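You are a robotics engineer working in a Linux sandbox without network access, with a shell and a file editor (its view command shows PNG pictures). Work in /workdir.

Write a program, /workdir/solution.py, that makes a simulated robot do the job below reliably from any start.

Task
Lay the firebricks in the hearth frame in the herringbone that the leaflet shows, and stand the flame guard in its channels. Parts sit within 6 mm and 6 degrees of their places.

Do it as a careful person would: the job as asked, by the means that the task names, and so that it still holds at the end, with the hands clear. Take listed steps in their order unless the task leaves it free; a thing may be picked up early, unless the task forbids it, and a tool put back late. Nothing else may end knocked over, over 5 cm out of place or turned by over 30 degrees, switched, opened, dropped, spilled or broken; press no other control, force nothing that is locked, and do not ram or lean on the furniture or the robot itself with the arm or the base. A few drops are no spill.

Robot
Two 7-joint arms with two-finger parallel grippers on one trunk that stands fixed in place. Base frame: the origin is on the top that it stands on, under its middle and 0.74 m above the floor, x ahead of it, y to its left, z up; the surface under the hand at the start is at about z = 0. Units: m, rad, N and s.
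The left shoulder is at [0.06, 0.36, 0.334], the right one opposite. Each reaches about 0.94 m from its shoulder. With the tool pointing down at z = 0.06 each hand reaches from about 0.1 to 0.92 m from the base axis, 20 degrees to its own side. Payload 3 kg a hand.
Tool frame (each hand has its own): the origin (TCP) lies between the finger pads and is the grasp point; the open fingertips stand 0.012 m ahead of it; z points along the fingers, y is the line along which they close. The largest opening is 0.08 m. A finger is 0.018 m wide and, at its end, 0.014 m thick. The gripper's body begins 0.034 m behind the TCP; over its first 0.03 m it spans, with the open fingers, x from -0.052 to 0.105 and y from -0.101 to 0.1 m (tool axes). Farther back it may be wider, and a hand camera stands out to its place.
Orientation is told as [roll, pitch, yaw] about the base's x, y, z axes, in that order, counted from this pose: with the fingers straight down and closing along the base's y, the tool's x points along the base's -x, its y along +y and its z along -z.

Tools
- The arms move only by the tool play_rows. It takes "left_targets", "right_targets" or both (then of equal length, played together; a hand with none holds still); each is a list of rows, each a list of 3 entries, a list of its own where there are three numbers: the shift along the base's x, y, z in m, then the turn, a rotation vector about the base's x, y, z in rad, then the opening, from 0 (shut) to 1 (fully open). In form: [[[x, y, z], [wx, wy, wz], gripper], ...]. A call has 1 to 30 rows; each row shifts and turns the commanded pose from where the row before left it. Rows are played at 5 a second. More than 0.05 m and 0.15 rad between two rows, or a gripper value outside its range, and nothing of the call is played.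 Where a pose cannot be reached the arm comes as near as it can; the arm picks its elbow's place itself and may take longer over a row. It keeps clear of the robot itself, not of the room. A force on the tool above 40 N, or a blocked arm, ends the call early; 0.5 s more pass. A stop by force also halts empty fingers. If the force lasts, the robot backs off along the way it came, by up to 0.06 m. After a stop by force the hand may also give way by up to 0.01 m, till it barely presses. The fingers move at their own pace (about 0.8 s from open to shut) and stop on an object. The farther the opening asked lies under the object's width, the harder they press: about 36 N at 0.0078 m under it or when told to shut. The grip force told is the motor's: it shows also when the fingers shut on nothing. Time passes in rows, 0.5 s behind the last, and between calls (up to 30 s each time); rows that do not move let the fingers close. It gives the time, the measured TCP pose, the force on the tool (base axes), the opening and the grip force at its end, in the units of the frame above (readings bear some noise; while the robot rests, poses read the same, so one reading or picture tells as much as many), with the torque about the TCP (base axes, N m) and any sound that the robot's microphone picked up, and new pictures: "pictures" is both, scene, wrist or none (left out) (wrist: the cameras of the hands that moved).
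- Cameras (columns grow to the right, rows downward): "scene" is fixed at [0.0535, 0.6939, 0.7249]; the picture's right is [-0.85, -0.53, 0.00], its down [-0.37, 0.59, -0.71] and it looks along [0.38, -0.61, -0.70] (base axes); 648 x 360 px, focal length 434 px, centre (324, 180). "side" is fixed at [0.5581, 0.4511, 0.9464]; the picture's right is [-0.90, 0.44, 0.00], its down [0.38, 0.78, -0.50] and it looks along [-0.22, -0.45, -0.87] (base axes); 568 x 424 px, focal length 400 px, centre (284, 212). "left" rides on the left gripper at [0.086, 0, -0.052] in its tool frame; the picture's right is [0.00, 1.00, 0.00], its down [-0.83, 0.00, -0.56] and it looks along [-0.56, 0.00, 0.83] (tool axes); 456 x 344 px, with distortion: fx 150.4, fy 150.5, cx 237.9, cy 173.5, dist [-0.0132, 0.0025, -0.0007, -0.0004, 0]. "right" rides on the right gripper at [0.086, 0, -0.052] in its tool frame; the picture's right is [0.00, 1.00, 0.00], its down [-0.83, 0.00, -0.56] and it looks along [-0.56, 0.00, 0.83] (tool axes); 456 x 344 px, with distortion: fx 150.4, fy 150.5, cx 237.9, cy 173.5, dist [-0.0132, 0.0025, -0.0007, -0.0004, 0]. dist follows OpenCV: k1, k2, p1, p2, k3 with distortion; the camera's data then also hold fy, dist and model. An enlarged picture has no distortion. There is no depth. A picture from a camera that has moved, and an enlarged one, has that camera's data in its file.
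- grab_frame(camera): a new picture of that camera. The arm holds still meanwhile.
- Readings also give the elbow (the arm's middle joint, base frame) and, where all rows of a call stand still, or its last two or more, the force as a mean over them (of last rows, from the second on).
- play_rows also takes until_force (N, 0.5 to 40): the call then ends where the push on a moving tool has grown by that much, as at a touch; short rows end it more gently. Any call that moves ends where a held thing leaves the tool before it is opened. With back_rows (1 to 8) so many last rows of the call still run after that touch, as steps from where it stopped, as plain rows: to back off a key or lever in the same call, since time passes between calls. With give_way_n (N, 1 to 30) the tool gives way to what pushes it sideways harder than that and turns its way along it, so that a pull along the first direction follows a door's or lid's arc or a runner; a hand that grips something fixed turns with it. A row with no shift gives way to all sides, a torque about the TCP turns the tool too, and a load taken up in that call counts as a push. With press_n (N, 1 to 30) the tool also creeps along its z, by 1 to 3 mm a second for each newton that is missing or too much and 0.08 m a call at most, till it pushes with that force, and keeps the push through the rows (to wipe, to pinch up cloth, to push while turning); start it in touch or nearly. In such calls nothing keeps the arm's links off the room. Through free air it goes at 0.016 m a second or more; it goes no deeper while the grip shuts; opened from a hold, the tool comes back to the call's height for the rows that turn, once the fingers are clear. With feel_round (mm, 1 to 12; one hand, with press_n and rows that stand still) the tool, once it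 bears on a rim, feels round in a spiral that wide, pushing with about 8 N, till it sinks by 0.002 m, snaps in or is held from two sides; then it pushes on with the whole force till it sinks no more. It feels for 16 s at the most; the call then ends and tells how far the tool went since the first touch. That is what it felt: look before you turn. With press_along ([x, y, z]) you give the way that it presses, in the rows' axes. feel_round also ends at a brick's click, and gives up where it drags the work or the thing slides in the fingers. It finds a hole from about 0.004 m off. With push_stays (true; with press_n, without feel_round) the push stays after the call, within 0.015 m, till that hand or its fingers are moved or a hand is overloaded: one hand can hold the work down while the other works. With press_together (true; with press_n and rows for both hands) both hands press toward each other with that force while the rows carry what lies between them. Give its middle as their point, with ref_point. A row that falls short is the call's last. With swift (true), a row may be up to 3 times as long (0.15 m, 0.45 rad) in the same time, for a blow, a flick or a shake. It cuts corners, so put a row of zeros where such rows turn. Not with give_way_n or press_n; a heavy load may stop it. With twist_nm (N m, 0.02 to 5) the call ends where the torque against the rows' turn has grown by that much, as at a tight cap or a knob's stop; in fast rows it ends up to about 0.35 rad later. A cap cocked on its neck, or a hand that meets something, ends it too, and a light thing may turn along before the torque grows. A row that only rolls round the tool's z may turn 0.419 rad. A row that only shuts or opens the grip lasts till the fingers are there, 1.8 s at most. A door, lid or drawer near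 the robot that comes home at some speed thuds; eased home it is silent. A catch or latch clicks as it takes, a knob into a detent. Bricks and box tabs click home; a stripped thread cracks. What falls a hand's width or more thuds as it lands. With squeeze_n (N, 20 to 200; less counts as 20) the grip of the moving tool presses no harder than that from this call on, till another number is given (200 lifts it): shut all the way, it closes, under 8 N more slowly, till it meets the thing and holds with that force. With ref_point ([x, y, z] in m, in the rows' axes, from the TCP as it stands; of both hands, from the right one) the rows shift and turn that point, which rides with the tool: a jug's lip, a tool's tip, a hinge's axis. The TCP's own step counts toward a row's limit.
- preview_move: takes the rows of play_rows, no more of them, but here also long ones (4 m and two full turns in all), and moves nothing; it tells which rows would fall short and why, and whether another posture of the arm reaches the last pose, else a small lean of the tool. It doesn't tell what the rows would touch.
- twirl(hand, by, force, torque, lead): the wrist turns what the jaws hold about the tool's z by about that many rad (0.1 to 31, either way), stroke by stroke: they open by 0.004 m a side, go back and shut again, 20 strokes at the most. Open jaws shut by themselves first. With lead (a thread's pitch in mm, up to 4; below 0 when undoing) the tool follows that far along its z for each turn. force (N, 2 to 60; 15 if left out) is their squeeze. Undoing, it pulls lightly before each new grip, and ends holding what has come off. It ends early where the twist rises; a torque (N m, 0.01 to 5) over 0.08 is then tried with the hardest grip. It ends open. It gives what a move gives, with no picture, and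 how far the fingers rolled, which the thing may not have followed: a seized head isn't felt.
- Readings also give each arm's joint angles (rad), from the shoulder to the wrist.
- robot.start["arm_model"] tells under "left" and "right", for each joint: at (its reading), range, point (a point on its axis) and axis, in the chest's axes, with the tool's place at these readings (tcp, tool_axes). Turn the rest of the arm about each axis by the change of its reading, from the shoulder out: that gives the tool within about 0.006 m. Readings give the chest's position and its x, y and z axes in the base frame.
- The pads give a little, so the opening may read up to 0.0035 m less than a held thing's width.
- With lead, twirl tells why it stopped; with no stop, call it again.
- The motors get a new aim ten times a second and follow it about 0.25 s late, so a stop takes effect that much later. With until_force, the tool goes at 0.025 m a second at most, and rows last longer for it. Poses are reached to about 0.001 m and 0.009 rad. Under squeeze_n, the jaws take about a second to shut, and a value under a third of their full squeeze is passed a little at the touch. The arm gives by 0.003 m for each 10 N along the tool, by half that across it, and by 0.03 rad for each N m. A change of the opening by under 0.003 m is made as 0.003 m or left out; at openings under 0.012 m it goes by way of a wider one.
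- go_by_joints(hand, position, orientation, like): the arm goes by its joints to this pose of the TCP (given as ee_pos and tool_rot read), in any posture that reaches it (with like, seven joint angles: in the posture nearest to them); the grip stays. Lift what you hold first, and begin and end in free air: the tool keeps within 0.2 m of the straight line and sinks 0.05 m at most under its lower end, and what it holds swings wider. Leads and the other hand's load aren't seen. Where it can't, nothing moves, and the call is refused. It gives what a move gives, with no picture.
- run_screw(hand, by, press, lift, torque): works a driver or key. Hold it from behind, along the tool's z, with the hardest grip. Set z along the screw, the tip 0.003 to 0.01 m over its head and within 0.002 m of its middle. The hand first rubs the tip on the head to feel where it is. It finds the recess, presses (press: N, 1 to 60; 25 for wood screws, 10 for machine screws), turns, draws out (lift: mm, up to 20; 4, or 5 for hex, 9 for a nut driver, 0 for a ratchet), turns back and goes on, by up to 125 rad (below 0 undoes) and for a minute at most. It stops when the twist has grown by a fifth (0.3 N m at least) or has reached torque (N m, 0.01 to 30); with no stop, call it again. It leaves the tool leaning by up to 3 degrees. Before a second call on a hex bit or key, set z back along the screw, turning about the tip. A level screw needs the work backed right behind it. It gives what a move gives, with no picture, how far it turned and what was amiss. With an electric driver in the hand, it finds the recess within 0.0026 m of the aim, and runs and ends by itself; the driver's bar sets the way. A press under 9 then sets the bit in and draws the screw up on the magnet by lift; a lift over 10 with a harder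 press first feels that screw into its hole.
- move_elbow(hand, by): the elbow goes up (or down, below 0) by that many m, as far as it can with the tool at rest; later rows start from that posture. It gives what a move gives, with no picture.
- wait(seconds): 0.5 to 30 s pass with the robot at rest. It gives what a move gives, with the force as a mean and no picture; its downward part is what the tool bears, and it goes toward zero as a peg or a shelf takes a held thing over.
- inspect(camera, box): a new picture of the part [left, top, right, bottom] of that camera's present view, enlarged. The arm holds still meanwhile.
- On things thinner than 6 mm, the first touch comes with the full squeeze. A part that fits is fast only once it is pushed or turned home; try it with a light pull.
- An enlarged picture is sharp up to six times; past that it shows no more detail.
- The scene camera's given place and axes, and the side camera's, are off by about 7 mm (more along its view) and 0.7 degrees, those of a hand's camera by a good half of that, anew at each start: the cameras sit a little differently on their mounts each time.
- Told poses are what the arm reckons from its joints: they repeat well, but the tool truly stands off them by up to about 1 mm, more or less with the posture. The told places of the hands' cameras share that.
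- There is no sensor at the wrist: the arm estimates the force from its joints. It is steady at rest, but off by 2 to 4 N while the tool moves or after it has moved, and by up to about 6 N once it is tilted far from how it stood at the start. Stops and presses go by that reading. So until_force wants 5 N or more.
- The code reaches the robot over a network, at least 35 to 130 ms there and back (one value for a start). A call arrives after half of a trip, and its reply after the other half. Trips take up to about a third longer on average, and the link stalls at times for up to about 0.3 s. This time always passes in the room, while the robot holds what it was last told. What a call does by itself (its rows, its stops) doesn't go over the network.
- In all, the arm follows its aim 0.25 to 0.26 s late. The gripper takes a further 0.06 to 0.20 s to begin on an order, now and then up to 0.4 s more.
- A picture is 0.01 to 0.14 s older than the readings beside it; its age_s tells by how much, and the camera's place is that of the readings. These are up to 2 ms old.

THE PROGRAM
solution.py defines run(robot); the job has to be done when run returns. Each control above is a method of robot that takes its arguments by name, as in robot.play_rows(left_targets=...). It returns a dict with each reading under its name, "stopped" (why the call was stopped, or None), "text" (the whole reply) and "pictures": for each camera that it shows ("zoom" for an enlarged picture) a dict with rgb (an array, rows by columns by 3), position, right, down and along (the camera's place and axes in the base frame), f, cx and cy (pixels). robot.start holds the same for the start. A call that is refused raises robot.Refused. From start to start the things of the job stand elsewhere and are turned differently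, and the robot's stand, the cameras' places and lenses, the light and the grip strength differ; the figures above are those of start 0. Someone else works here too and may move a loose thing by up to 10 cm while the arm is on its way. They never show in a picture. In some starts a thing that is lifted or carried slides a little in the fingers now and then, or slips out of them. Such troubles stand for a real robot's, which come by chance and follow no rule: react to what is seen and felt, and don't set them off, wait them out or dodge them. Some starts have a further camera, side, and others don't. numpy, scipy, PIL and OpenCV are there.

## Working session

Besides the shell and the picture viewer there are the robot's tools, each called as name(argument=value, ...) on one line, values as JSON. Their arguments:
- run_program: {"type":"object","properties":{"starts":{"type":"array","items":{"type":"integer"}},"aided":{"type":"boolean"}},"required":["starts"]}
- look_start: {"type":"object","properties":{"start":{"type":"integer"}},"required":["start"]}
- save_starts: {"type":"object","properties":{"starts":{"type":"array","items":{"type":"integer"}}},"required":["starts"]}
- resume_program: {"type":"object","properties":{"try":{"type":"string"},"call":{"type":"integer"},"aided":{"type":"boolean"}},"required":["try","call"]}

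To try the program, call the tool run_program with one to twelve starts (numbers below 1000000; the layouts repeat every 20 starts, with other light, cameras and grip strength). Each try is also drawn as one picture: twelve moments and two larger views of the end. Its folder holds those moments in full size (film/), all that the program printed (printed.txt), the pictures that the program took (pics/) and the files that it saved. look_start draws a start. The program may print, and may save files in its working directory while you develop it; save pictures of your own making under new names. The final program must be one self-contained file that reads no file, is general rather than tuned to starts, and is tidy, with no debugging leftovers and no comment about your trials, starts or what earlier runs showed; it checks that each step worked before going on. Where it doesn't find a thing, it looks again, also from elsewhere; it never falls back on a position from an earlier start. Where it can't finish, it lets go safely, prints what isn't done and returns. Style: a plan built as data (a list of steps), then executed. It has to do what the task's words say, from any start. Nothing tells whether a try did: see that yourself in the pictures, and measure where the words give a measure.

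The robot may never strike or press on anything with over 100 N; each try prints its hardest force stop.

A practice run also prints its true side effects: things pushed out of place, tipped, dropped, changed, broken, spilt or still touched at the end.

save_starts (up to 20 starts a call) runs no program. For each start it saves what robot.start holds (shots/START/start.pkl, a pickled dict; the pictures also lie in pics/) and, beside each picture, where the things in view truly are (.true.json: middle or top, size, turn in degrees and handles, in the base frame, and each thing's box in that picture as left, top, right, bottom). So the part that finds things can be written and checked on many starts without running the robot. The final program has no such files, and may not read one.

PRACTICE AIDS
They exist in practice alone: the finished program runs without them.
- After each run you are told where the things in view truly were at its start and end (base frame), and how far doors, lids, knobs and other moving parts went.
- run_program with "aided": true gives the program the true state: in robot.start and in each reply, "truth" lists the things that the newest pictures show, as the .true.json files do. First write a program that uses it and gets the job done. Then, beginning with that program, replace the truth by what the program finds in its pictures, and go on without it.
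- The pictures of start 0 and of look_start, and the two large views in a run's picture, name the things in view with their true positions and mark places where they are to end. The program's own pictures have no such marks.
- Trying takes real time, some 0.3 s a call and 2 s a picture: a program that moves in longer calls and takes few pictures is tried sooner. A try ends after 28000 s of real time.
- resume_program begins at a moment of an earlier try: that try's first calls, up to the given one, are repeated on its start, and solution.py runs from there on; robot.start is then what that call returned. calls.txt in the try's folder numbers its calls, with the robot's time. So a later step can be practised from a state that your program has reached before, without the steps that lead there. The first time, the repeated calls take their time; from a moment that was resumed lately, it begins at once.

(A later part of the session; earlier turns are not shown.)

```bash
cd /workdir && cat src/h_survey.py src/i_bricks.py src/k_run.py
```

```text
# ---------------------------------------------------------------------------------- looking round

ON_TABLE = spread(0.004, 0.0003, 0.001, 0.02)
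IN_PLACE = spread(0.0004, 0.0001, 0.001, 0.004)
BOARD_OFFSET = 0.315                        # from the leaflet's middle to that of each parts board


def patch(x, y, half_x, half_y):
    return np.array([x, y, 0.02]) + CORNERS * (half_x, half_y, 0)


class Survey:
    """Finds the room and the things in it, and keeps the scene up to date."""

    def __init__(self, scene, left, right):
        self.scene, self.left, self.right = scene, left, right
        self.places, self.leaflet_views = [], []
        self.frame_known = self.parts_known = False
        self.rounds = 0

    @staticmethod
    def views_from(hand, tools, points):
        """Views of the points from each of the tool poses that the hand can get to."""
        hand.other.park()
        views = []
        for tool in tools:
            if next(hand.postures(tool), None) is not None:
                hand.go(tool)
                views += hand.views(points)
        if not views:
            raise Trouble(f"the {hand.side} hand finds no place to look from")
        return views

    def read_leaflet(self):
        hand = self.right
        hand.other.park()
        for x, y in ((0.42, -0.15), (0.38, -0.28), (0.38, 0.0), (0.32, -0.15)):
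            hand.go(tool_pose(x, y, 0.27, 0, -0.45))
            wide = hand.look()
            for rough in red_patches(wide)[:3]:
                close = hand.look(wide.at_height(rough, PANEL[:, 2]))
                for corners in red_patches(close)[:1]:
                    places = read_pattern(close, corners)
                    if places:
                        self.places, self.leaflet_views = laying_order(places), [wide]
                        self.scene.leaflet = Body(SHEET, leaflet_pose(close, corners), "mirror")
                        return
        raise Trouble("the leaflet's plan cannot be made out")

    def find_frame(self):
        scene = self.scene
        y = scene.leaflet.position[1]
        for x, aside, yaw in ((0.35, 0, 0), (0.33, -0.12, 0.6), (0.33, 0.12, -0.3)):
            views = self.views_from(self.right, [aimed_at((x, y + aside, 0), yaw, 0.45, 0.33)], patch(x, y + aside, 0.2, 0.25))
            if not (scene.frame and self.fit_hearth(views, [scene.frame.pose], (0.005,), 0.8)):
                if not self.fit_hearth(views, frame_guesses(views, scene.leaflet.boxes), (0.01, 0.005), 0.7):
                    continue
            self.frame_known = True
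            return
        raise Trouble("the hearth frame is not to be seen")

    def fit_hearth(self, views, guesses, searches, enough):
        """Fits the frame, with the bricks that lie in it, from each guess. Keeps the best fit if its agreement is enough."""
        scene, fits = self.scene, []
        hiders = scene.hiders(scene.frame, *scene.laid.values())
        for guess in guesses:
            frame = Body(FRAME, flat_pose(*guess[:2, 3], 0, yaw_of(guess)), "iron")
            bricks = [new_brick(brick.cells, frame.pose @ inverse(scene.frame.pose) @ brick.pose) for brick in scene.laid.values()]
            for search in searches:
                fit_edges(views, {frame: spread(search / 2, 0.001, 0.003, 3 * search), **{brick: IN_PLACE for brick in bricks}}, hiders, search, frame)
            fits.append([frame, *bricks])
        frame, *bricks = best = max(fits, key=agreement)
        if agreement(best) < enough:
            return False
        scene.frame = frame
        for laid, brick in zip(scene.laid.values(), bricks):
            laid.pose = brick.pose
        return True

    def follow_hearth(self, views):
        if not self.fit_hearth(views, [self.scene.frame.pose], (0.004,), 0.6):
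            raise Trouble("the frame is not where it was")

    def frame_views(self, hand, stands):
        frame = self.scene.frame
        x, y, _ = frame.position - hand.arm.shoulder
        tools = [aimed_at(frame.position, np.arctan2(y, x) / 2 + yaw, pitch, 0.25) for yaw, pitch in stands]
        return self.views_from(hand, tools, frame.boxes.corners())

    def calibrate(self, hand):
        """Finds how the hand's camera sits on its mount, from views of the frame."""
        frame = self.scene.frame
        views = self.frame_views(hand, ((0.9, 0.35), (0, 0.1), (-0.9, 0.35)))
        frame.pose = flat_pose(*frame.position[:2], 0, yaw_of(frame.pose))
        for search in (0.012, 0.005):
            fit_edges(views, {frame: ON_TABLE, hand.mount: MOUNT_ERROR}, self.scene.hiders(frame), search)
        fit_edges(views, {frame: ON_TABLE, hand.mount: MOUNT_ERROR, **{view.stance: STANCE_ERROR for view in views}}, self.scene.hiders(frame), 0.002)
        if frame.match < 0.85 or len(views) < 4:
            hand.mount.pose = np.eye(4)
            raise Trouble(f"the {hand.side} camera's views of the frame do not agree")
        hand.calibrated = True
        if hand is self.right:
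            fit_edges(self.leaflet_views + views[::2], {self.scene.leaflet: spread(0.008, 0.0005, 0.002, 0.03)}, Boxes(), 0.012)

    def board_views(self, hand):
        """Views of the hand's side of the table; from elsewhere in each round."""
        y = self.scene.leaflet.position[1] + np.copysign(BOARD_OFFSET, hand.arm.shoulder[1])
        inward, height = -np.sign(y) * (0.0, 0.5, 0.25)[self.rounds % 3], (0.0, 0.05, 0.1)[self.rounds % 3]
        tools = [aimed_at((x, y, 0), inward, pitch, 0.31 + height) for x, pitch in ((0.42, 0.55), (0.36, 0.2))]
        return self.views_from(hand, tools, patch(0.37, y, 0.17, 0.22))

    def find_parts(self):
        """Checks which places are filled, and finds the guard and all bricks that are not in place."""
        scene = self.scene
        right = self.board_views(self.right)
        if not len(scene.walls):
            y = find_side_wall(right[0], scene.leaflet.boxes)
            scene.walls = Boxes.spanning((-0.2, 1, y - 0.3, y, 0, 1.5), (scene.leaflet.position[0] + 0.19, 1.2, -1, 1, 0, 1.5))
        middle = self.frame_views(self.right, ((0.5, 0.45), (-0.4, 0.3)))
        self.follow_hearth(middle)
        for place, brick in list(scene.laid.items()):
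            if not self.is_seated(middle, place, brick):
                del scene.laid[place]
        left = self.board_views(self.left)
        y = scene.frame.position[1]
        areas = [(right, (0.10, 0.66, -0.72, y - 0.1)), (left, (0.10, 0.66, y + 0.1, 0.72)), (middle, (0.10, 0.60, y - 0.2, y + 0.2))]
        if not scene.holders:
            guards = [find_guard(views, scene.leaflet.boxes + scene.frame.boxes.grown(0.01), area) for views, area in areas[:2]]
            scene.guard = max(guards, key=lambda guard: guard.match if guard else 0)
            if not scene.guard:
                raise Trouble("the flame guard is not to be seen")
            scene.holders = Body(POSTS, scene.guard.pose @ inverse(GUARD_IN_POSTS), "iron")
        scene.loose = []
        for top, (views, area) in itertools.product((0.028, 0.048), areas):
            known = scene.loose + list(scene.laid.values())
            wanted = {cells: count - sum(brick.cells == cells for brick in known) for cells, count in BRICKS.items()}
            if any(wanted.values()):
                scene.loose += find_bricks(views, wanted, known, scene.hiders(*known), [top], area)
        self.rounds += 1
        self.parts_known = len(scene.loose) + len(scene.laid) == len(self.places) or self.rounds % 3 == 0

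    def is_seated(self, views, place, brick):
        """Fits the brick to the views, and tells whether it lies flat at its place."""
        hiders = self.scene.hiders(brick)
        fit_edges(views, {brick: spread(0.001, 0.002, 0.04, 0.02)}, hiders, 0.002)
        seat = self.scene.frame.pose @ place.pose
        off = inverse(seat) @ brick.pose
        if not is_brick(views, brick, hiders) or abs(off[2, 3]) > 0.003 or tilt_of(off) > 0.05:
            return False
        brick.pose = seat @ flat_pose(*off[:2, 3], 0, yaw_of(off))
        fit_edges(views, {brick: spread(0.001, 0.0001, 0.001, 0.02)}, hiders, 0.001)
        off = inverse(seat) @ brick.pose
        return np.hypot(*off[:2, 3]) < 0.0048 and abs(wrap(yaw_of(off), place.cells * np.pi / 2)) < 0.07


# ---------------------------------------------------------------------------------- laying bricks

GRIP_GAP, RELEASE_GAP = 0.061, 0.056        # openings on the way to a brick, and to let it go
HOVER = 0.035                               # height over a grip from which the hand looks
LOOK_HEIGHT, SLIDE_HEIGHT = 0.028, 0.016    # heights of a brick over its seat: above the others, and between them but above the rim
JOINT = 0.0007                              # the gap aimed at between bricks
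IN_FINGERS = np.array([0.004, 0.001, 0.003, 0.012, 0.08, 0.012])


@dataclass
class Grip:
    """How to take a brick: `at` is the brick's pose, turned so that the fingers close along its y, `tool` the tool's in that frame."""
    cost: float
    brick: Body
    at: np.ndarray
    tool: np.ndarray
    aside: float

    @property
    def pose(self):
        return self.at @ pose((0, self.aside, 0)) @ self.tool


def grips_of(brick):
    spare = brick.half[0] - 0.0125 - 0.007 * (brick.cells - 1)
    for turn, depth, along, pitch, aside in itertools.product(
            half_turns(brick), (0.008, 0.0055), np.linspace(-spare, spare, 2 * brick.cells + 1), (0, 0.2, -0.2, 0.4, -0.4), (0, 0.003, -0.003)):
        cost = 300 * (0.008 - depth) + 20 * abs(along) + 2 * abs(pitch) + 100 * abs(aside)
        tool = pose((along, 0, HALF_HEIGHT - depth), (0, pitch, 0)) @ pose((0, 0, FINGERTIP)) @ FINGERS_DOWN
        yield Grip(cost, brick, brick.pose @ turn, tool, aside)


class Layer:
    """Takes loose bricks and lays them in the frame."""

    def __init__(self, survey):
        self.survey, self.scene, self.hands = survey, survey.scene, (survey.left, survey.right)

    def lay(self, place):
        bricks = [brick for brick in self.scene.loose if brick.cells == place.cells]
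        if not bricks:
            raise Trouble("no brick of that kind is to be seen")
        choice = self.choose(bricks, place)
        if not choice:
            raise Trouble("no brick of that kind can be taken")
        hand, grip = choice
        self.take(hand, grip)
        self.bring(hand, place)

    # ---- choosing

    def room_for(self, grip):
        return hand_boxes(GRIP_GAP).at(grip.pose).gap_to(self.scene.obstacles(grip.brick))

    def drop_for(self, seated, brick):
        """How far above the tool pose `seated` the brick has to be let go for the hand to touch nothing; None if too far."""
        hand, things = hand_boxes(RELEASE_GAP), self.scene.obstacles(brick)
        return next((drop for drop in np.arange(0.0005, 0.0136, 0.0005) if hand.at(raised(seated, drop)).gap_to(things) > 0.0013), None)

    def ways_in(self, place, brick, tool):
        """The turns with which a brick, held with the tool at that pose in its frame, can be let into the place: (turn, goal, then)."""
        ways = []
        for turn in half_turns(brick):
            seated = self.scene.frame.pose @ place.pose @ turn @ tool
            drop = self.drop_for(seated, brick)
            if drop is not None:
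                ways.append((turn, raised(seated, LOOK_HEIGHT), [raised(seated, drop)]))
        return ways

    def choose(self, bricks, place):
        """The hand and the grip with which one of the bricks gets to the place most easily."""
        best, lowest, placing = None, np.inf, {}
        for grip in sorted((grip for brick in bricks for grip in grips_of(brick)), key=lambda grip: grip.cost):
            if grip.cost >= lowest:
                break
            room = self.room_for(grip)
            cost = grip.cost + 400 * max(0.0, 0.005 - room) + 2 * tilt_of(grip.at)
            for hand in self.hands:
                if room < 0.0015 or cost >= lowest:
                    break
                key = hand.side, grip.tool.tobytes()
                if key not in placing:
                    placing[key] = min((hand.effort(*way[1:]) for way in self.ways_in(place, grip.brick, grip.tool)), default=np.inf)
                total = cost + placing[key] + hand.effort(raised(grip.pose, HOVER), [grip.pose]) + 0.3 * hand.parked
                if total < lowest:
                    best, lowest = (hand, grip), total
        return best

    # ---- taking

    def take(self, hand, grip):
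        scene, brick = self.scene, grip.brick
        hand.other.park()
        hand.gap = GRIP_GAP
        hand.travel([(raised(grip.pose, HOVER), [grip.pose])])
        brick.pose = grip.at
        views = hand.views(brick.boxes.grown(0.015).corners())
        near = [other for other in scene.loose if other.boxes.gap_to(brick.boxes) < 0.03]
        fit_edges(views, {other: LOOSE / (1 if other is brick else 3) for other in near}, scene.hiders(*near), 0.005)
        if not is_brick(views, brick, scene.hiders(brick)):
            raise Trouble("the brick is not where it was")
        grip.at = brick.pose
        if self.room_for(grip) < 0.0005:
            raise Trouble("there is no room for the fingers")
        hand.move(shifted(grip.pose, 0.014 * grip.at[:3, 2]), 0.01)
        hand.feel_to(grip.pose)
        hand.shut()
        if not 0.044 < hand.opening < 0.051:
            raise Trouble("the fingers have not closed on the brick")
        hand.load, hand.held = brick, inverse(grip.tool)
        hand.move(raised(hand.pose, HOVER), 0.01)
        self.check_hold(hand, hand.views(brick.boxes.corners()))

    def check_hold(self, hand, views):
        """Measures how the brick sits in the fingers."""
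        brick = hand.load
        hiders = self.scene.hiders(brick)
        for shifts, turns in (([(0, 0)], [0]), (itertools.product((-0.01, 0, 0.01), (0, 0.004)), (-0.3, -0.15, 0, 0.15, 0.3))):
            guesses = [Body(brick.shape, hand.pose @ pose((x, 0, z), (0, turn, 0)) @ hand.held, "clay")
                       for (x, z), turn in itertools.product(shifts, turns)]
            best = best_fit(views, guesses, IN_FINGERS, hiders, 0.004)
            if best.match > 0.85:
                break
        if not is_brick(views, best, hiders):
            raise Trouble("the brick is not in the fingers as it should be")
        brick.pose = best.pose
        hand.hold(brick)

    # ---- laying

    def aim(self, place):
        """Where the brick is to lie in the frame, given how its neighbours lie, and the way in which it is free to stand off."""
        into_frame = inverse(self.scene.frame.pose)
        spot, free = np.array(place.pose), np.zeros(3)
        for axis in (0, 1):
            limits = {}
            for sign in (-1, 1):
                faces = [(sign * brick.boxes.at(into_frame).corners()[:, axis]).min()
                         for other, brick in self.scene.laid.items() if place.borders(other, axis, sign)]
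                free[axis] += sign * (not faces)
                if abs(sign * place.centre[axis] + place.half[axis] - INSIDE[axis]) < 0.002:
                    faces.append(INSIDE[axis])
                if faces:
                    limits[sign] = sign * (min(faces) - (place.half[axis] - 0.0005) - JOINT)
            if len(limits) == 2:
                spot[axis, 3] = np.mean(list(limits.values()))
            elif axis == 1 and limits:
                spot[axis, 3], = limits.values()
            else:
                spot[axis, 3] = np.clip(spot[axis, 3], limits.get(-1, -1), limits.get(1, 1))
        return self.scene.frame.pose @ spot, self.scene.frame.pose[:3, :3] @ free

    def bring(self, hand, place):
        scene, brick = self.scene, hand.load
        ways = self.ways_in(place, brick, inverse(hand.held))
        turn = ways[hand.travel([way[1:] for way in ways])][0]
        for _ in range(5):
            views = hand.views(brick.boxes.grown(0.02).corners())
            self.check_hold(hand, views)
            self.survey.follow_hearth(views)
            spot, free = self.aim(place)
            seated = spot @ turn @ inverse(hand.held)
            drop = self.drop_for(seated, brick)
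            if drop is None:
                raise Trouble("the hand has no room at the place")
            above = shifted(seated, 0.0035 * free + LOOK_HEIGHT * UP)
            if distance(hand.pose, above) > 0.007 or angle(hand.pose, above) > 0.03:
                hand.move(above, 0.01)
                continue
            try:
                self.let_in(hand, above, seated, drop)
                break
            except Trouble:
                hand.move(raised(hand.pose, above[2, 3] - hand.pose[2, 3]), 0.005)
        else:
            raise Trouble("the brick does not go into its place")
        hand.open(RELEASE_GAP)
        brick.pose = spot @ turn
        hand.move(raised(hand.pose, HOVER), 0.01)
        views = hand.views(brick.boxes.grown(0.02).corners())
        self.survey.follow_hearth(views)
        if not self.survey.is_seated(views, place, brick):
            raise Trouble("the brick does not lie flat at its place")
        scene.loose.remove(brick)
        scene.laid[place] = brick

    @staticmethod
    def let_in(hand, above, seated, drop):
        """Lowers the brick beside its neighbours, slides it up to them and lowers it as far as the fingers can go."""
        hand.settle(above)
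        hand.feel_to(raised(above, SLIDE_HEIGHT - LOOK_HEIGHT))
        hand.feel_to(raised(seated, SLIDE_HEIGHT))
        hand.settle(raised(seated, SLIDE_HEIGHT))
        hand.feel_to(raised(seated, drop))

    def put_aside(self, hand):
        """Sets the brick in the hand down on the nearest free spot."""
        brick, tool = hand.load, inverse(hand.held)
        things = self.scene.things(brick) + self.scene.leaflet.boxes
        spots = [flat_pose(x, y, BOARD_TOP + HALF_HEIGHT, yaw) for x in np.arange(0.26, 0.5, 0.03) for y in np.arange(-0.45, 0.45, 0.03)
                 for yaw in np.arange(4) * np.pi / 2]
        for spot in sorted(spots, key=lambda spot: distance(spot, brick.pose) + 0.02 * angle(spot, brick.pose)):
            low = raised(spot @ tool, -BOARD_TOP - 0.002)
            if (brick.shape.at(spot).gap_to(things) > 0.03 and hand_boxes(GRIP_GAP).at(low).gap_to(things) > 0.01
                    and hand.effort(raised(low, HOVER), [low]) < 1.5):
                hand.travel([(raised(low, HOVER), [low])])
                hand.touch_down(low)
                hand.open(GRIP_GAP)
                return
        raise Trouble("there is no free spot for the brick")


# ---------------------------------------------------------------------------------- the plan

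@dataclass
class Step:
    name: str
    done: Callable[[], bool]
    action: Callable[[], None]
    tries: int = 4


class Job:
    """The hands, what is known of the scene, and the workers that act on it."""

    def __init__(self, robot):
        self.scene, readings = Scene(), dict(robot.start)
        self.hands = left, right = [Hand(robot, side, readings, self.scene) for side in HANDS]
        left.other, right.other = right, left
        self.survey = Survey(self.scene, left, right)
        self.layer = Layer(self.survey)

    def is_laid(self, number):
        return number < len(self.survey.places) and self.survey.places[number] in self.scene.laid

    def lay(self, number):
        self.layer.lay(self.survey.places[number])

    def recover(self):
        """Frees the hands after a step went wrong; everything is then looked for anew."""
        self.survey.frame_known = self.survey.parts_known = False
        for hand in self.hands:
            if hand.load and hand.opening > 0.04:
                hand.move(raised(hand.pose, max(0.0, 0.065 - hand.pose[2, 3])), 0.01)
                self.layer.put_aside(hand)
            elif hand.gap == 0:
                hand.open(min(hand.opening + 0.008, MAX_OPENING))
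            if hand.pose[2, 3] < 0.08:
                hand.move(raised(hand.pose, HOVER), 0.01)

    def withdraw(self):
        for hand in self.hands:
            hand.park()


def make_plan(job):
    survey = job.survey
    return [
        Step("read the leaflet", lambda: bool(survey.places), survey.read_leaflet),
        Step("find the frame", lambda: survey.frame_known, survey.find_frame),
        *[Step(f"calibrate the {hand.side} camera", lambda hand=hand: hand.calibrated, partial(survey.calibrate, hand)) for hand in job.hands],
        Step("find the parts", lambda: survey.parts_known, survey.find_parts),
        *[Step(f"lay brick {n + 1}", partial(job.is_laid, n), partial(job.lay, n)) for n in range(sum(BRICKS.values()))],
        Step("withdraw the hands", lambda: all(hand.parked for hand in job.hands), job.withdraw),
    ]


def run(robot):
    job = Job(robot)
    plan = make_plan(job)
    for _ in range(6 * len(plan)):
        step = next((step for step in plan if not step.done()), None)
        if not step or not step.tries:
            break
        try:
            step.action()
        except Trouble as trouble:
            step.tries -= 1
            print(f"{step.name}: {trouble}")
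            job.recover()
    undone = [step.name for step in plan if not step.done()]
    print("Not done: " + ", ".join(undone) if undone else "The hearth is finished.")
```

```bash
cd /workdir && cat src/e_view.py src/f_find.py
```

```text
# ---------------------------------------------------------------------------------- pictures and edge fits

RED_LEVEL = 0.14
CAMERA = pose((0.086, 0, -0.052)) @ pose(turn=(0, -0.597, 0)) @ pose(turn=(0, 0, np.pi / 2))    # in the tool frame
PALM = Boxes.spanning((-0.028, 0.028, -0.11, 0.11, -0.12, -0.032))
ROUNDING = {"clay": 0.0015, "iron": 0.0, "mirror": 0.0005}      # radius of the edges
EDGES = [(k, (k + 1) % 3, (k + 2) % 3, s, t) for k in range(3) for s in (-1, 1) for t in (-1, 1)]


@dataclass(eq=False)
class Correction:
    """What a camera's told pose is off by: for all its pictures (its mount), or for those from one pose (its stance)."""
    pose: np.ndarray = field(default_factory=lambda: np.eye(4))


def redness_of(rgb):
    """About 0.28 higher on the bricks than on wood, iron and stone, in light and in shade."""
    log = np.log(cv2.GaussianBlur(np.asarray(rgb, np.float32), (0, 0), 1.0) + 12)
    return log[..., 0] - 1.55 * log[..., 1] + 0.55 * log[..., 2]


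def aimed_at(point, yaw, pitch, reach):
    """The tool pose from which the hand camera has the point in the middle of its picture, `reach` away."""
    tool = tool_pose(0, 0, 0, yaw, pitch)
    return shifted(tool, point - apply(tool @ CAMERA, (0, 0, reach)))


class View:
    """An undistorted picture of a hand camera with its colour cast; `hand` are the parts of the hand that stand in its way."""

    def __init__(self, picture, cast, mount, stance, hand):
        self.told = pose(picture["position"])
        self.told[:3, :3] = Rotation.from_matrix(np.array([picture["right"], picture["down"], picture["along"]]).T).as_matrix()
        self.mount, self.stance, self.hand = mount, stance, hand
        self.focal, self.centre = picture["f"], np.array([picture["cx"], picture["cy"]]) - 0.5
        self.rgb = cv2.GaussianBlur(np.asarray(picture["rgb"], np.float32), (0, 0), 0.7)
        self.redness = redness_of(picture["rgb"]) - cast
        self.grey = self.rgb.mean(2)
        self.size = np.array(self.grey.shape[::-1])

    @property
    def camera(self):
        return self.told @ self.stance.pose @ self.mount.pose

    @property
    def eye(self):
        return self.camera[:3, 3]

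    def project(self, points):
        """Pixels of points, and their depths."""
        local = apply(inverse(self.camera), points)
        return self.focal * local[..., :2] / np.maximum(local[..., 2:], 1e-3) + self.centre, local[..., 2]

    def rays(self, pixels):
        pixels = np.asarray(pixels, float)
        return np.concatenate([(pixels - self.centre) / self.focal, np.ones_like(pixels[..., :1])], -1) @ self.camera[:3, :3].T

    def at_height(self, pixels, z):
        """The points at height z that the pixels show."""
        rays = self.rays(pixels)
        return self.eye + rays * ((z - self.eye[2]) / np.minimum(rays[..., 2], -1e-3))[..., None]

    def shows(self, points, hiders, border=2.0):
        """Which points lie in the picture and are not behind the hand or the hiders."""
        pixels, depth = self.project(points)
        inside = (depth > 0.02) & ((pixels >= border) & (pixels <= self.size - 1 - border)).all(-1)
        inside[inside] = ~(self.hand + hiders).hide(points[inside], self.eye)
        return inside


def read(image, pixels):
    """The image's values at pixels (..., 2)."""
    flat = np.asarray(pixels, np.float32).reshape(-1, 2)
    padded = np.resize(flat, (len(flat) // 1000 + 1, 1000, 2))
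    values = cv2.remap(image, padded, None, cv2.INTER_LINEAR, borderMode=cv2.BORDER_REPLICATE)
    return values.reshape(-1, *image.shape[2:])[:len(flat)].reshape(pixels.shape[:-1] + image.shape[2:])


def edge_samples(view, body, others):
    """Points on the body's edges that the view shows: points, normals in the picture, and which are outline."""
    eye, samples, boxes = view.eye, [], body.boxes
    for a, half in zip(boxes.poses, boxes.halves):
        for k, i, j, s, t in EDGES:
            middle = a[:3, 3] + s * half[i] * a[:3, i] + t * half[j] * a[:3, j]
            front, back = sorted((s * a[:3, i], t * a[:3, j]), key=lambda normal: (normal @ (eye - middle) <= 0, -normal[2]))
            sight, scale = unit(eye - middle), view.focal / np.linalg.norm(eye - middle)
            outline = back @ sight <= 0
            narrowest = 2 * scale * min(s * a[:3, i] @ sight * half[j], t * a[:3, j] @ sight * half[i])
            count = int(min(40 + 200 * half[k], (half[k] - 0.001) * scale / 2))
            if front @ sight <= 0 or count < 2 or (not outline and (body.finish == "iron" or narrowest < 4)):
                continue
            across = np.cross(a[:3, k], sight)
            bulge = unit(across * np.sign(across @ (front + back)) if outline else front + back)
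            line = middle + np.linspace(-1, 1, count + 2)[1:-1, None] * (half[k] - 0.001) * a[:3, k]
            samples.append(np.c_[line, np.tile(np.r_[ROUNDING[body.finish] * (bulge - front - back), a[:3, k], back, outline], (count, 1))])
    sharp, inset, along, outward, outline = np.split(np.concatenate(samples or [np.zeros((0, 13))]), [3, 6, 9, 12], axis=1)
    pixels, depth = view.project(sharp)
    normals = unit(view.project(sharp + 1e-4 * along)[0] - pixels + 1e-12)[:, ::-1] * (1, -1)
    normals *= np.sign(((view.project(sharp + 1e-4 * outward)[0] - pixels) * normals).sum(1))[:, None]
    keep = view.shows(sharp + 0.0003 * unit(eye - sharp), others + boxes.grown(-0.0002), 4)
    tests = [(view.hand, 2.5, 1.0)]
    if body.finish == "iron":
        tests += [(boxes, 0.2, 1.6), (boxes + others, 2.5, 1.6), (others, -3.0, 1.6)]
    for things, aside, beyond in tests:
        keep[keep] = ~things.hide(eye + view.rays((pixels + aside * normals)[keep]) * beyond * depth[keep, None], eye)
    return (sharp + inset)[keep], normals[keep], outline[keep, 0] > 0


def find_edges(view, pixels, normals, outline, finish, reach):
    """For each pixel, the offset along its normal of the most fitting edge, and that edge's strength (0 to 1)."""
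    step, flank = 0.5, 6
    offsets = np.arange(-np.ceil(reach) - 3.5, np.ceil(reach) + 3.51, step)
    lines = pixels[:, None] + offsets[:, None] * normals[:, None]
    strips = lines + np.array([-1.5, 0, 1.5])[:, None, None, None] * (normals[:, ::-1] * (1, -1))[:, None]
    rgb, redness = read(view.rgb, strips).mean(0), read(view.redness, strips).mean(0)
    slope = np.gradient(rgb, step, axis=1)
    steep = np.linalg.norm(slope, axis=2)
    inner, outer = (np.clip((np.roll(redness, n, 1) - RED_LEVEL) / 0.12 + 0.5, 0, 1) for n in (flank, -flank))
    contrast = steep / (np.maximum(np.roll(rgb, flank, 1), np.roll(rgb, -flank, 1)).mean(2) + 20)
    darker = slope.sum(2) < 0
    if finish == "clay":
        against_other = inner * (1 - outer) * np.minimum(contrast / 0.04, 1) * (0.8 + np.minimum(contrast, 0.4) / 2)
        against_red = inner * np.minimum(contrast / 0.15, 1) * np.where(darker, 1.0, 0.7)
        score = np.where(outline[:, None], np.maximum(against_other, 0.55 * against_red), 0.8 * against_red * outer)
    elif finish == "iron":
        score = ~darker * (1 - inner) * np.minimum(contrast / 0.3, 1)
    else:
        score = np.minimum(contrast / 0.12, 1)
    peak = (steep >= np.roll(steep, 1, 1)) & (steep > np.roll(steep, -1, 1)) & (np.abs(offsets) <= reach)
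    best = (peak * score * np.exp(-0.7 * (offsets / reach) ** 2)).argmax(1).clip(1, len(offsets) - 2)
    rows = np.arange(len(pixels))
    before, at, after = (steep[rows, best + n] for n in (-1, 0, 1))
    fine = 0.5 * (before - after) / np.minimum(before - 2 * at + after, -1e-6)
    return offsets[best] + step * fine.clip(-1, 1), (peak * score)[rows, best]


def spread(across, height, lean, yaw):
    """Standard deviations of a pose, in its own axes: shifts along x, y, z and turns about them."""
    return np.array([across, across, height, lean, lean, yaw])


STANCE_ERROR = spread(0.0005, 0.0005, 0.0015, 0.0015)
MOUNT_ERROR = spread(0.004, 0.005, 0.01, 0.01)
BLEED = 0.3             # pixels by which a bright ground eats into an outline


def agreement(bodies):
    """The share of the bodies' edge points that their last fit found, less a little where there were few."""
    return sum(body.match * body.seen for body in bodies) / (sum(body.seen for body in bodies) + 10)


def fit_edges(views, spreads, hiders, search, carrier=None):
    """Moves bodies so that their edges lie on those in the views, looking `search` metres to either side.

    `spreads` gives the uncertainty of each body, and of each camera correction that is to be fitted along.
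    A `carrier` is one of the bodies on which all the others ride.
    Sets each body's `seen`, the number of edge points in view, and `match`, the share of them that were found.
    """
    parts = list(spreads)
    bodies = [part for part in parts if isinstance(part, Body)]
    prior = 1 / np.concatenate(list(spreads.values())) ** 2
    moved = np.zeros(len(prior))
    for body in bodies:
        body.match, body.seen = 0.0, 0
    for share in (1.0, 0.7, 0.45, 0.25, 0.12, 0.0):
        found = []
        for body in bodies:
            others = boxes_of(b for b in bodies if b is not body) + hiders
            for view in views:
                if not view.shows(apply(body.pose, FILLING * np.abs(body.shape.corners()).max(0)), Boxes(), -20).any():
                    continue
                points, normals, outline = edge_samples(view, body, others)
                if not len(points):
                    continue
                pixels, depth = view.project(points)
                reach = float(np.clip(share * search * view.focal / np.median(depth), 2.5, 40))
                miss, strength = find_edges(view, pixels, normals, outline, body.finish, reach)
                miss += outline * BLEED * (body.finish != "mirror")
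                pull = np.c_[normals * view.focal, -((pixels - view.centre) * normals).sum(1)] / depth[:, None]
                pull = pull @ view.camera[:3, :3].T
                row = np.zeros((len(points), len(parts), 6))
                for part in (body, carrier, view.stance, view.mount):
                    if part in spreads:
                        axes, sign = (part.pose, 1) if part in bodies else (view.camera, -1)
                        local = sign * pull @ axes[:3, :3]
                        row[:, parts.index(part)] = np.c_[local, np.cross(apply(inverse(axes), points), local)]
                found.append((row.reshape(len(points), -1), miss, strength, outline, np.full(len(points), parts.index(body)),
                              np.full(len(points), 0.3 * reach)))
        if not found:
            return
        rows, misses, strengths, outlines, owners, scales = map(np.concatenate, zip(*found))
        change = np.zeros(len(prior))
        for loosen in (3.0, 2.0, 1.4, 1.0, 1.0):
            trust = strengths / (1 + ((misses - rows @ change) / (loosen * scales)) ** 2) ** 1.5 / 1.5 ** 2
            change = np.linalg.solve(rows.T @ (trust[:, None] * rows) + np.diag(prior), rows.T @ (trust * misses) - prior * moved)
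        moved += change
        for part, (shift, turn) in zip(parts, change.reshape(-1, 2, 3)):
            step = part.pose @ pose(shift, turn) @ inverse(part.pose)
            for rider in bodies if part is carrier else [part]:
                rider.pose = tidy(step @ rider.pose)
    hits = (np.abs(misses - rows @ change) < 1.8) & (strengths > 0.15)
    for body in bodies:
        own = (owners == parts.index(body)) & (outlines | hits)
        body.seen, body.match = int(own.sum()), float(hits[own].sum() / max(own.sum(), 1))


# ---------------------------------------------------------------------------------- finding things

GRID = 0.002
WORKTOP = (0.10, 0.66, -0.70, 0.70)


class PlanView:
    """Pictures laid onto a level plane, on a grid whose rows go with x and whose columns go with y."""

    def __init__(self, views, z, hiders, area=WORKTOP):
        x, y = np.meshgrid(np.arange(area[0], area[1], GRID), np.arange(area[2], area[3], GRID), indexing="ij")
        self.views, self.points = views, np.dstack([x, y, np.full(x.shape, z)])
        self.pixels = [view.project(self.points)[0] for view in views]
        self.shown = np.array([view.shows(self.points, hiders) for view in views])

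    def layers(self, image_of):
        return np.array([read(image_of(view), pixels) for view, pixels in zip(self.views, self.pixels)])

    @staticmethod
    def agreed(layers, valid, otherwise=0.0):
        """The least value that any valid layer gives."""
        return np.where(valid.any(0), np.where(valid, layers, np.inf).min(0), otherwise).astype(np.float32)

    def mean(self, layers):
        return ((layers * self.shown).sum(0) / np.maximum(self.shown.sum(0), 1)).astype(np.float32)

    def peaks(self, terms, turns, count):
        """The best (score, pose) of a pattern. Each term is (image, weight, spans to cover, spans to leave out)."""
        size = int(np.hypot(*np.abs([span for term in terms for span in term[2]]).reshape(-1, 2, 2).max((0, 2))) / GRID) + 1
        u, v = np.mgrid[-size:size + 1, -size:size + 1] * GRID
        best, best_turn = np.full(self.points.shape[:2], -9.0), np.zeros(self.points.shape[:2])
        for turn in turns:
            x, y = u * np.cos(turn) + v * np.sin(turn), v * np.cos(turn) - u * np.sin(turn)

            def within(spans):
                return sum((x >= x0) & (x <= x1) & (y >= y0) & (y <= y1) for x0, x1, y0, y1 in spans) > 0

            score = 0
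            for image, weight, cover, leave in terms:
                mask = (within(cover) > within(leave)).astype(np.float32)
                score = score + cv2.filter2D(image, -1, weight * mask / mask.sum(), borderType=cv2.BORDER_CONSTANT)
            best_turn[score > best] = turn
            best = np.maximum(best, score)
        tops = np.argwhere(best >= cv2.dilate(best, np.ones((9, 9))))
        tops = tops[np.argsort(-best[tuple(tops.T)])[:count]]
        return [(best[i, j], flat_pose(*self.points[i, j], best_turn[i, j])) for i, j in tops]


def oblong(half_x, half_y, more=0.0):
    return [(-half_x - more, half_x + more, -half_y - more, half_y + more)]


def darkness(view):
    return np.clip((0.62 - view.grey / np.percentile(view.grey, 75)) / 0.3, 0, 1) * (view.redness < RED_LEVEL)


def clay(view):
    return np.clip((view.redness - RED_LEVEL) / 0.1 + 0.5, 0, 1)


def creases(view):
    log = np.log(view.grey + 15)
    return np.minimum(np.hypot(*np.gradient(log)) / 0.06, 1)


def best_fit(views, bodies, uncertainty, hiders, search):
    """Fits each of the bodies by itself and gives the one whose edges are borne out best."""
    for body, reach in itertools.product(bodies, (search, search / 2)):
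        fit_edges(views, {body: uncertainty}, hiders, reach)
    return max(bodies, key=lambda body: agreement([body]))


def frame_guesses(views, hiders):
    """Rough poses that the frame may have: an oblong of iron, or of iron and bricks, with its channels at either side."""
    plan = PlanView(views, 0.014, hiders)
    filled = plan.agreed(np.maximum(plan.layers(darkness), plan.layers(clay)), plan.shown)
    outline = oblong(0.130, 0.114)
    terms = [(filled, 1.0, outline, oblong(0.130, 0.114, -0.008)), (filled, -1.0, oblong(0.130, 0.114, 0.010), outline)]
    _, middle = plan.peaks(terms, np.arange(0, np.pi, 0.04), 1)[0]
    return [middle @ flat_pose(0, 0, -0.014, turn) @ pose((0, back, 0)) for turn in (0, np.pi) for back in (-0.002, -0.009, -0.016)]


def find_guard(views, hiders, area):
    """The guard where it stands in its holders: a bright line, with a dark post under each end."""
    low, high = (PlanView(views, BOARD_TOP + z, hiders, area) for z in (POST_HEIGHT / 2, 2 * GUARD.halves[0, 2]))
    dark = cv2.morphologyEx(-low.mean(low.layers(lambda view: np.log(view.grey + 15))), cv2.MORPH_TOPHAT, np.ones((15, 15)))
    bright = high.mean([cv2.morphologyEx(layer, cv2.MORPH_TOPHAT, np.ones((5, 5)))
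                        for layer in high.layers(lambda view: np.log(view.rgb[..., 2] + 15))])
    ends = [(-0.114, -0.098, -0.005, 0.005), (0.098, 0.114, -0.005, 0.005)]
    terms = [(np.minimum(dark / 0.6, 1), 1.0, ends, []), (np.minimum(dark / 0.6, 1), -1.0, oblong(0.08, 0.01), []),
             (np.minimum(bright / 0.2, 1), 1.0, oblong(0.11, 0.0015), []), (np.minimum(bright / 0.2, 1), -1.0, oblong(0.11, 0.01), oblong(0.11, 0.005))]
    score, top = high.peaks(terms, np.arange(0, np.pi, 0.015), 1)[0]
    return Body(GUARD, raised(top, -GUARD.halves[0, 2]), "mirror", score) if score > 0.3 else None


def find_side_wall(view, hiders):
    """The y of the wall on the right: the outermost line that runs the whole length of the top."""
    plan = PlanView([view], 0.0, hiders, (0.12, 0.60, -0.85, -0.45))
    log = np.log(plan.layers(lambda v: v.rgb)[0] + 15)
    steps = np.median((log[:, 6:] - log[:, :-6]) * (plan.shown[0, :, 6:] & plan.shown[0, :, :-6])[..., None], 0)
    strength = np.linalg.norm(steps, axis=1) + 2 * np.abs(steps[:, 0] - steps[:, 2])
    lines = np.flatnonzero((strength >= cv2.dilate(strength, np.ones((15, 1)))[:, 0]) & (strength > 0.15))
    return plan.points[0, lines[0] + 3 if len(lines) else plan.shown[0].any(0).argmax(), 1]


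LOOSE = spread(0.005, 0.006, 0.15, 0.08)


def find_bricks(views, wanted, known, hiders, tops, area=WORKTOP):
    """Bricks other than the known ones whose top faces lie near these heights; `wanted` says how many of each length."""
    guesses, found, behind = [], [], boxes_of(known)
    for top in tops:
        plan = PlanView(views, top, hiders + behind, area)
        telling = plan.shown.copy()
        for view, layer in zip(views, telling):
            layer[layer] = ~behind.hide(view.at_height(view.project(plan.points[layer])[0], 0.0), view.eye)
        red = plan.layers(clay)
        red = np.where(telling.any(0), plan.agreed(red, telling), 0.6 * plan.agreed(red, plan.shown))
        edges = plan.mean([cv2.dilate(layer, np.ones((2, 2))) for layer in plan.layers(creases)])
        for cells in (c for c in wanted if wanted[c] > 0):
            face = new_brick(cells, np.eye(4)).half[:2]
            terms = [(red, 1.0, oblong(*face, -0.001), []), (red, -0.45, oblong(*face, 0.006), oblong(*face, 0.001)),
                     (edges, 0.4, oblong(*face, 0.0015), oblong(*face, -0.0015)), (edges, -0.4, oblong(*face, -0.005), [])]
            guesses += [(score + 0.1 * cells, new_brick(cells, shifted(at, (0, 0, -HALF_HEIGHT))))
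                        for score, at in plan.peaks(terms, np.arange(0, cells * np.pi / 2, np.pi / 40), 8 + 3 * wanted[cells]) if score > 0.4]
    for _, brick in sorted(guesses, key=lambda guess: -guess[0]):
        if sum(b.cells == brick.cells for b in found) >= wanted[brick.cells] or brick.boxes.gap_to(boxes_of(found)) < -0.008:
            continue
        others = boxes_of(found) + behind
        fit_edges(views, {brick: LOOSE}, hiders + others, 0.007)
        if is_brick(views, brick, hiders + others) and brick.boxes.gap_to(others) > -0.005:
            found.append(brick)
    return found


def is_brick(views, brick, hiders):
    """Whether the views bear out a fitted brick: its edges are there, and its top is red and has no joint."""
    top = apply(brick.pose, FILLING[FILLING[:, 2] > 0] * (brick.half - (0.005, 0.005, -0.0003)))
    reds = np.concatenate([read(view.redness, view.project(top)[0])[view.shows(top, hiders)] for view in views])
    return brick.match > 0.6 and brick.seen > 20 and len(reds) > 30 and (reds > 0.7 * RED_LEVEL).mean() > 0.93


def red_patches(view):
    """The corners of the red patches that might be the leaflet's plan of the hearth, the squarest first."""
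    mask = cv2.morphologyEx((view.redness > RED_LEVEL).astype(np.uint8), cv2.MORPH_CLOSE, np.ones((int(view.focal / 100) + 2,) * 2))
    patches = []
    for contour in cv2.findContours(mask, cv2.RETR_EXTERNAL, cv2.CHAIN_APPROX_NONE)[0]:
        pixels = contour[:, 0].astype(float)
        rays = view.rays(pixels)
        right, up = -rays[:, 1] / rays[:, 0], rays[:, 2] / rays[:, 0]
        corners = pixels[[(s * right + t * up).argmax() for t in (-1, 1) for s in (-1, 1)]]
        corners += 0.5 * np.sign(corners - corners.mean(0))
        points = view.at_height(corners, PANEL[:, 2])
        misfit = np.abs((points - points.mean(0)) - (PANEL - PANEL.mean(0))).max()
        if misfit < 0.02:
            patches.append((misfit, corners))
    return [corners for _, corners in sorted(patches, key=lambda patch: patch[0])]


def leaflet_pose(view, corners):
    points = view.at_height(corners, PANEL[:, 2])
    x, y, _ = points[0] + points[2] - points[1] - points[3]
    turn = flat_pose(0, 0, 0, np.arctan2(-x, y))
    return shifted(turn, points.mean(0) - apply(turn, PANEL.mean(0)))


def read_pattern(view, corners):
    """The places of the bricks, from the light joints in the leaflet's plan; None where they cannot be made out."""
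    size = 40
    to_plan = cv2.getPerspectiveTransform(corners.astype(np.float32), np.float32([(0, 0), (COLUMNS, 0), (0, ROWS), (COLUMNS, ROWS)]) * size)
    plan = cv2.warpPerspective(view.rgb[..., 1], to_plan, (COLUMNS * size, ROWS * size))
    borders = []
    for row, column, (columns, rows) in itertools.product(range(ROWS), range(COLUMNS), ((2, 1), (1, 2))):
        if column + columns <= COLUMNS and row + rows <= ROWS:
            pair = plan[row * size:(row + rows) * size, column * size:(column + columns) * size]
            profile = (pair if columns == 2 else pair.T)[8:-8, size - 12:size + 12].mean(0)
            borders.append((profile[6:-6].max() - np.median(profile), Place(column, row, columns, rows)))
    borders.sort(key=lambda border: border[0])
    places = [place for _, place in borders[:BRICKS[2]]]
    covered = {(p.column + i, p.row + j) for p in places for i in range(p.columns) for j in range(p.rows)}
    if len(covered) < 2 * BRICKS[2] or borders[BRICKS[2]][0] < 1.5 * borders[BRICKS[2] - 1][0]:
        return None
    return places + [Place(i, j, 1, 1) for i in range(COLUMNS) for j in range(ROWS) if (i, j) not in covered]
```

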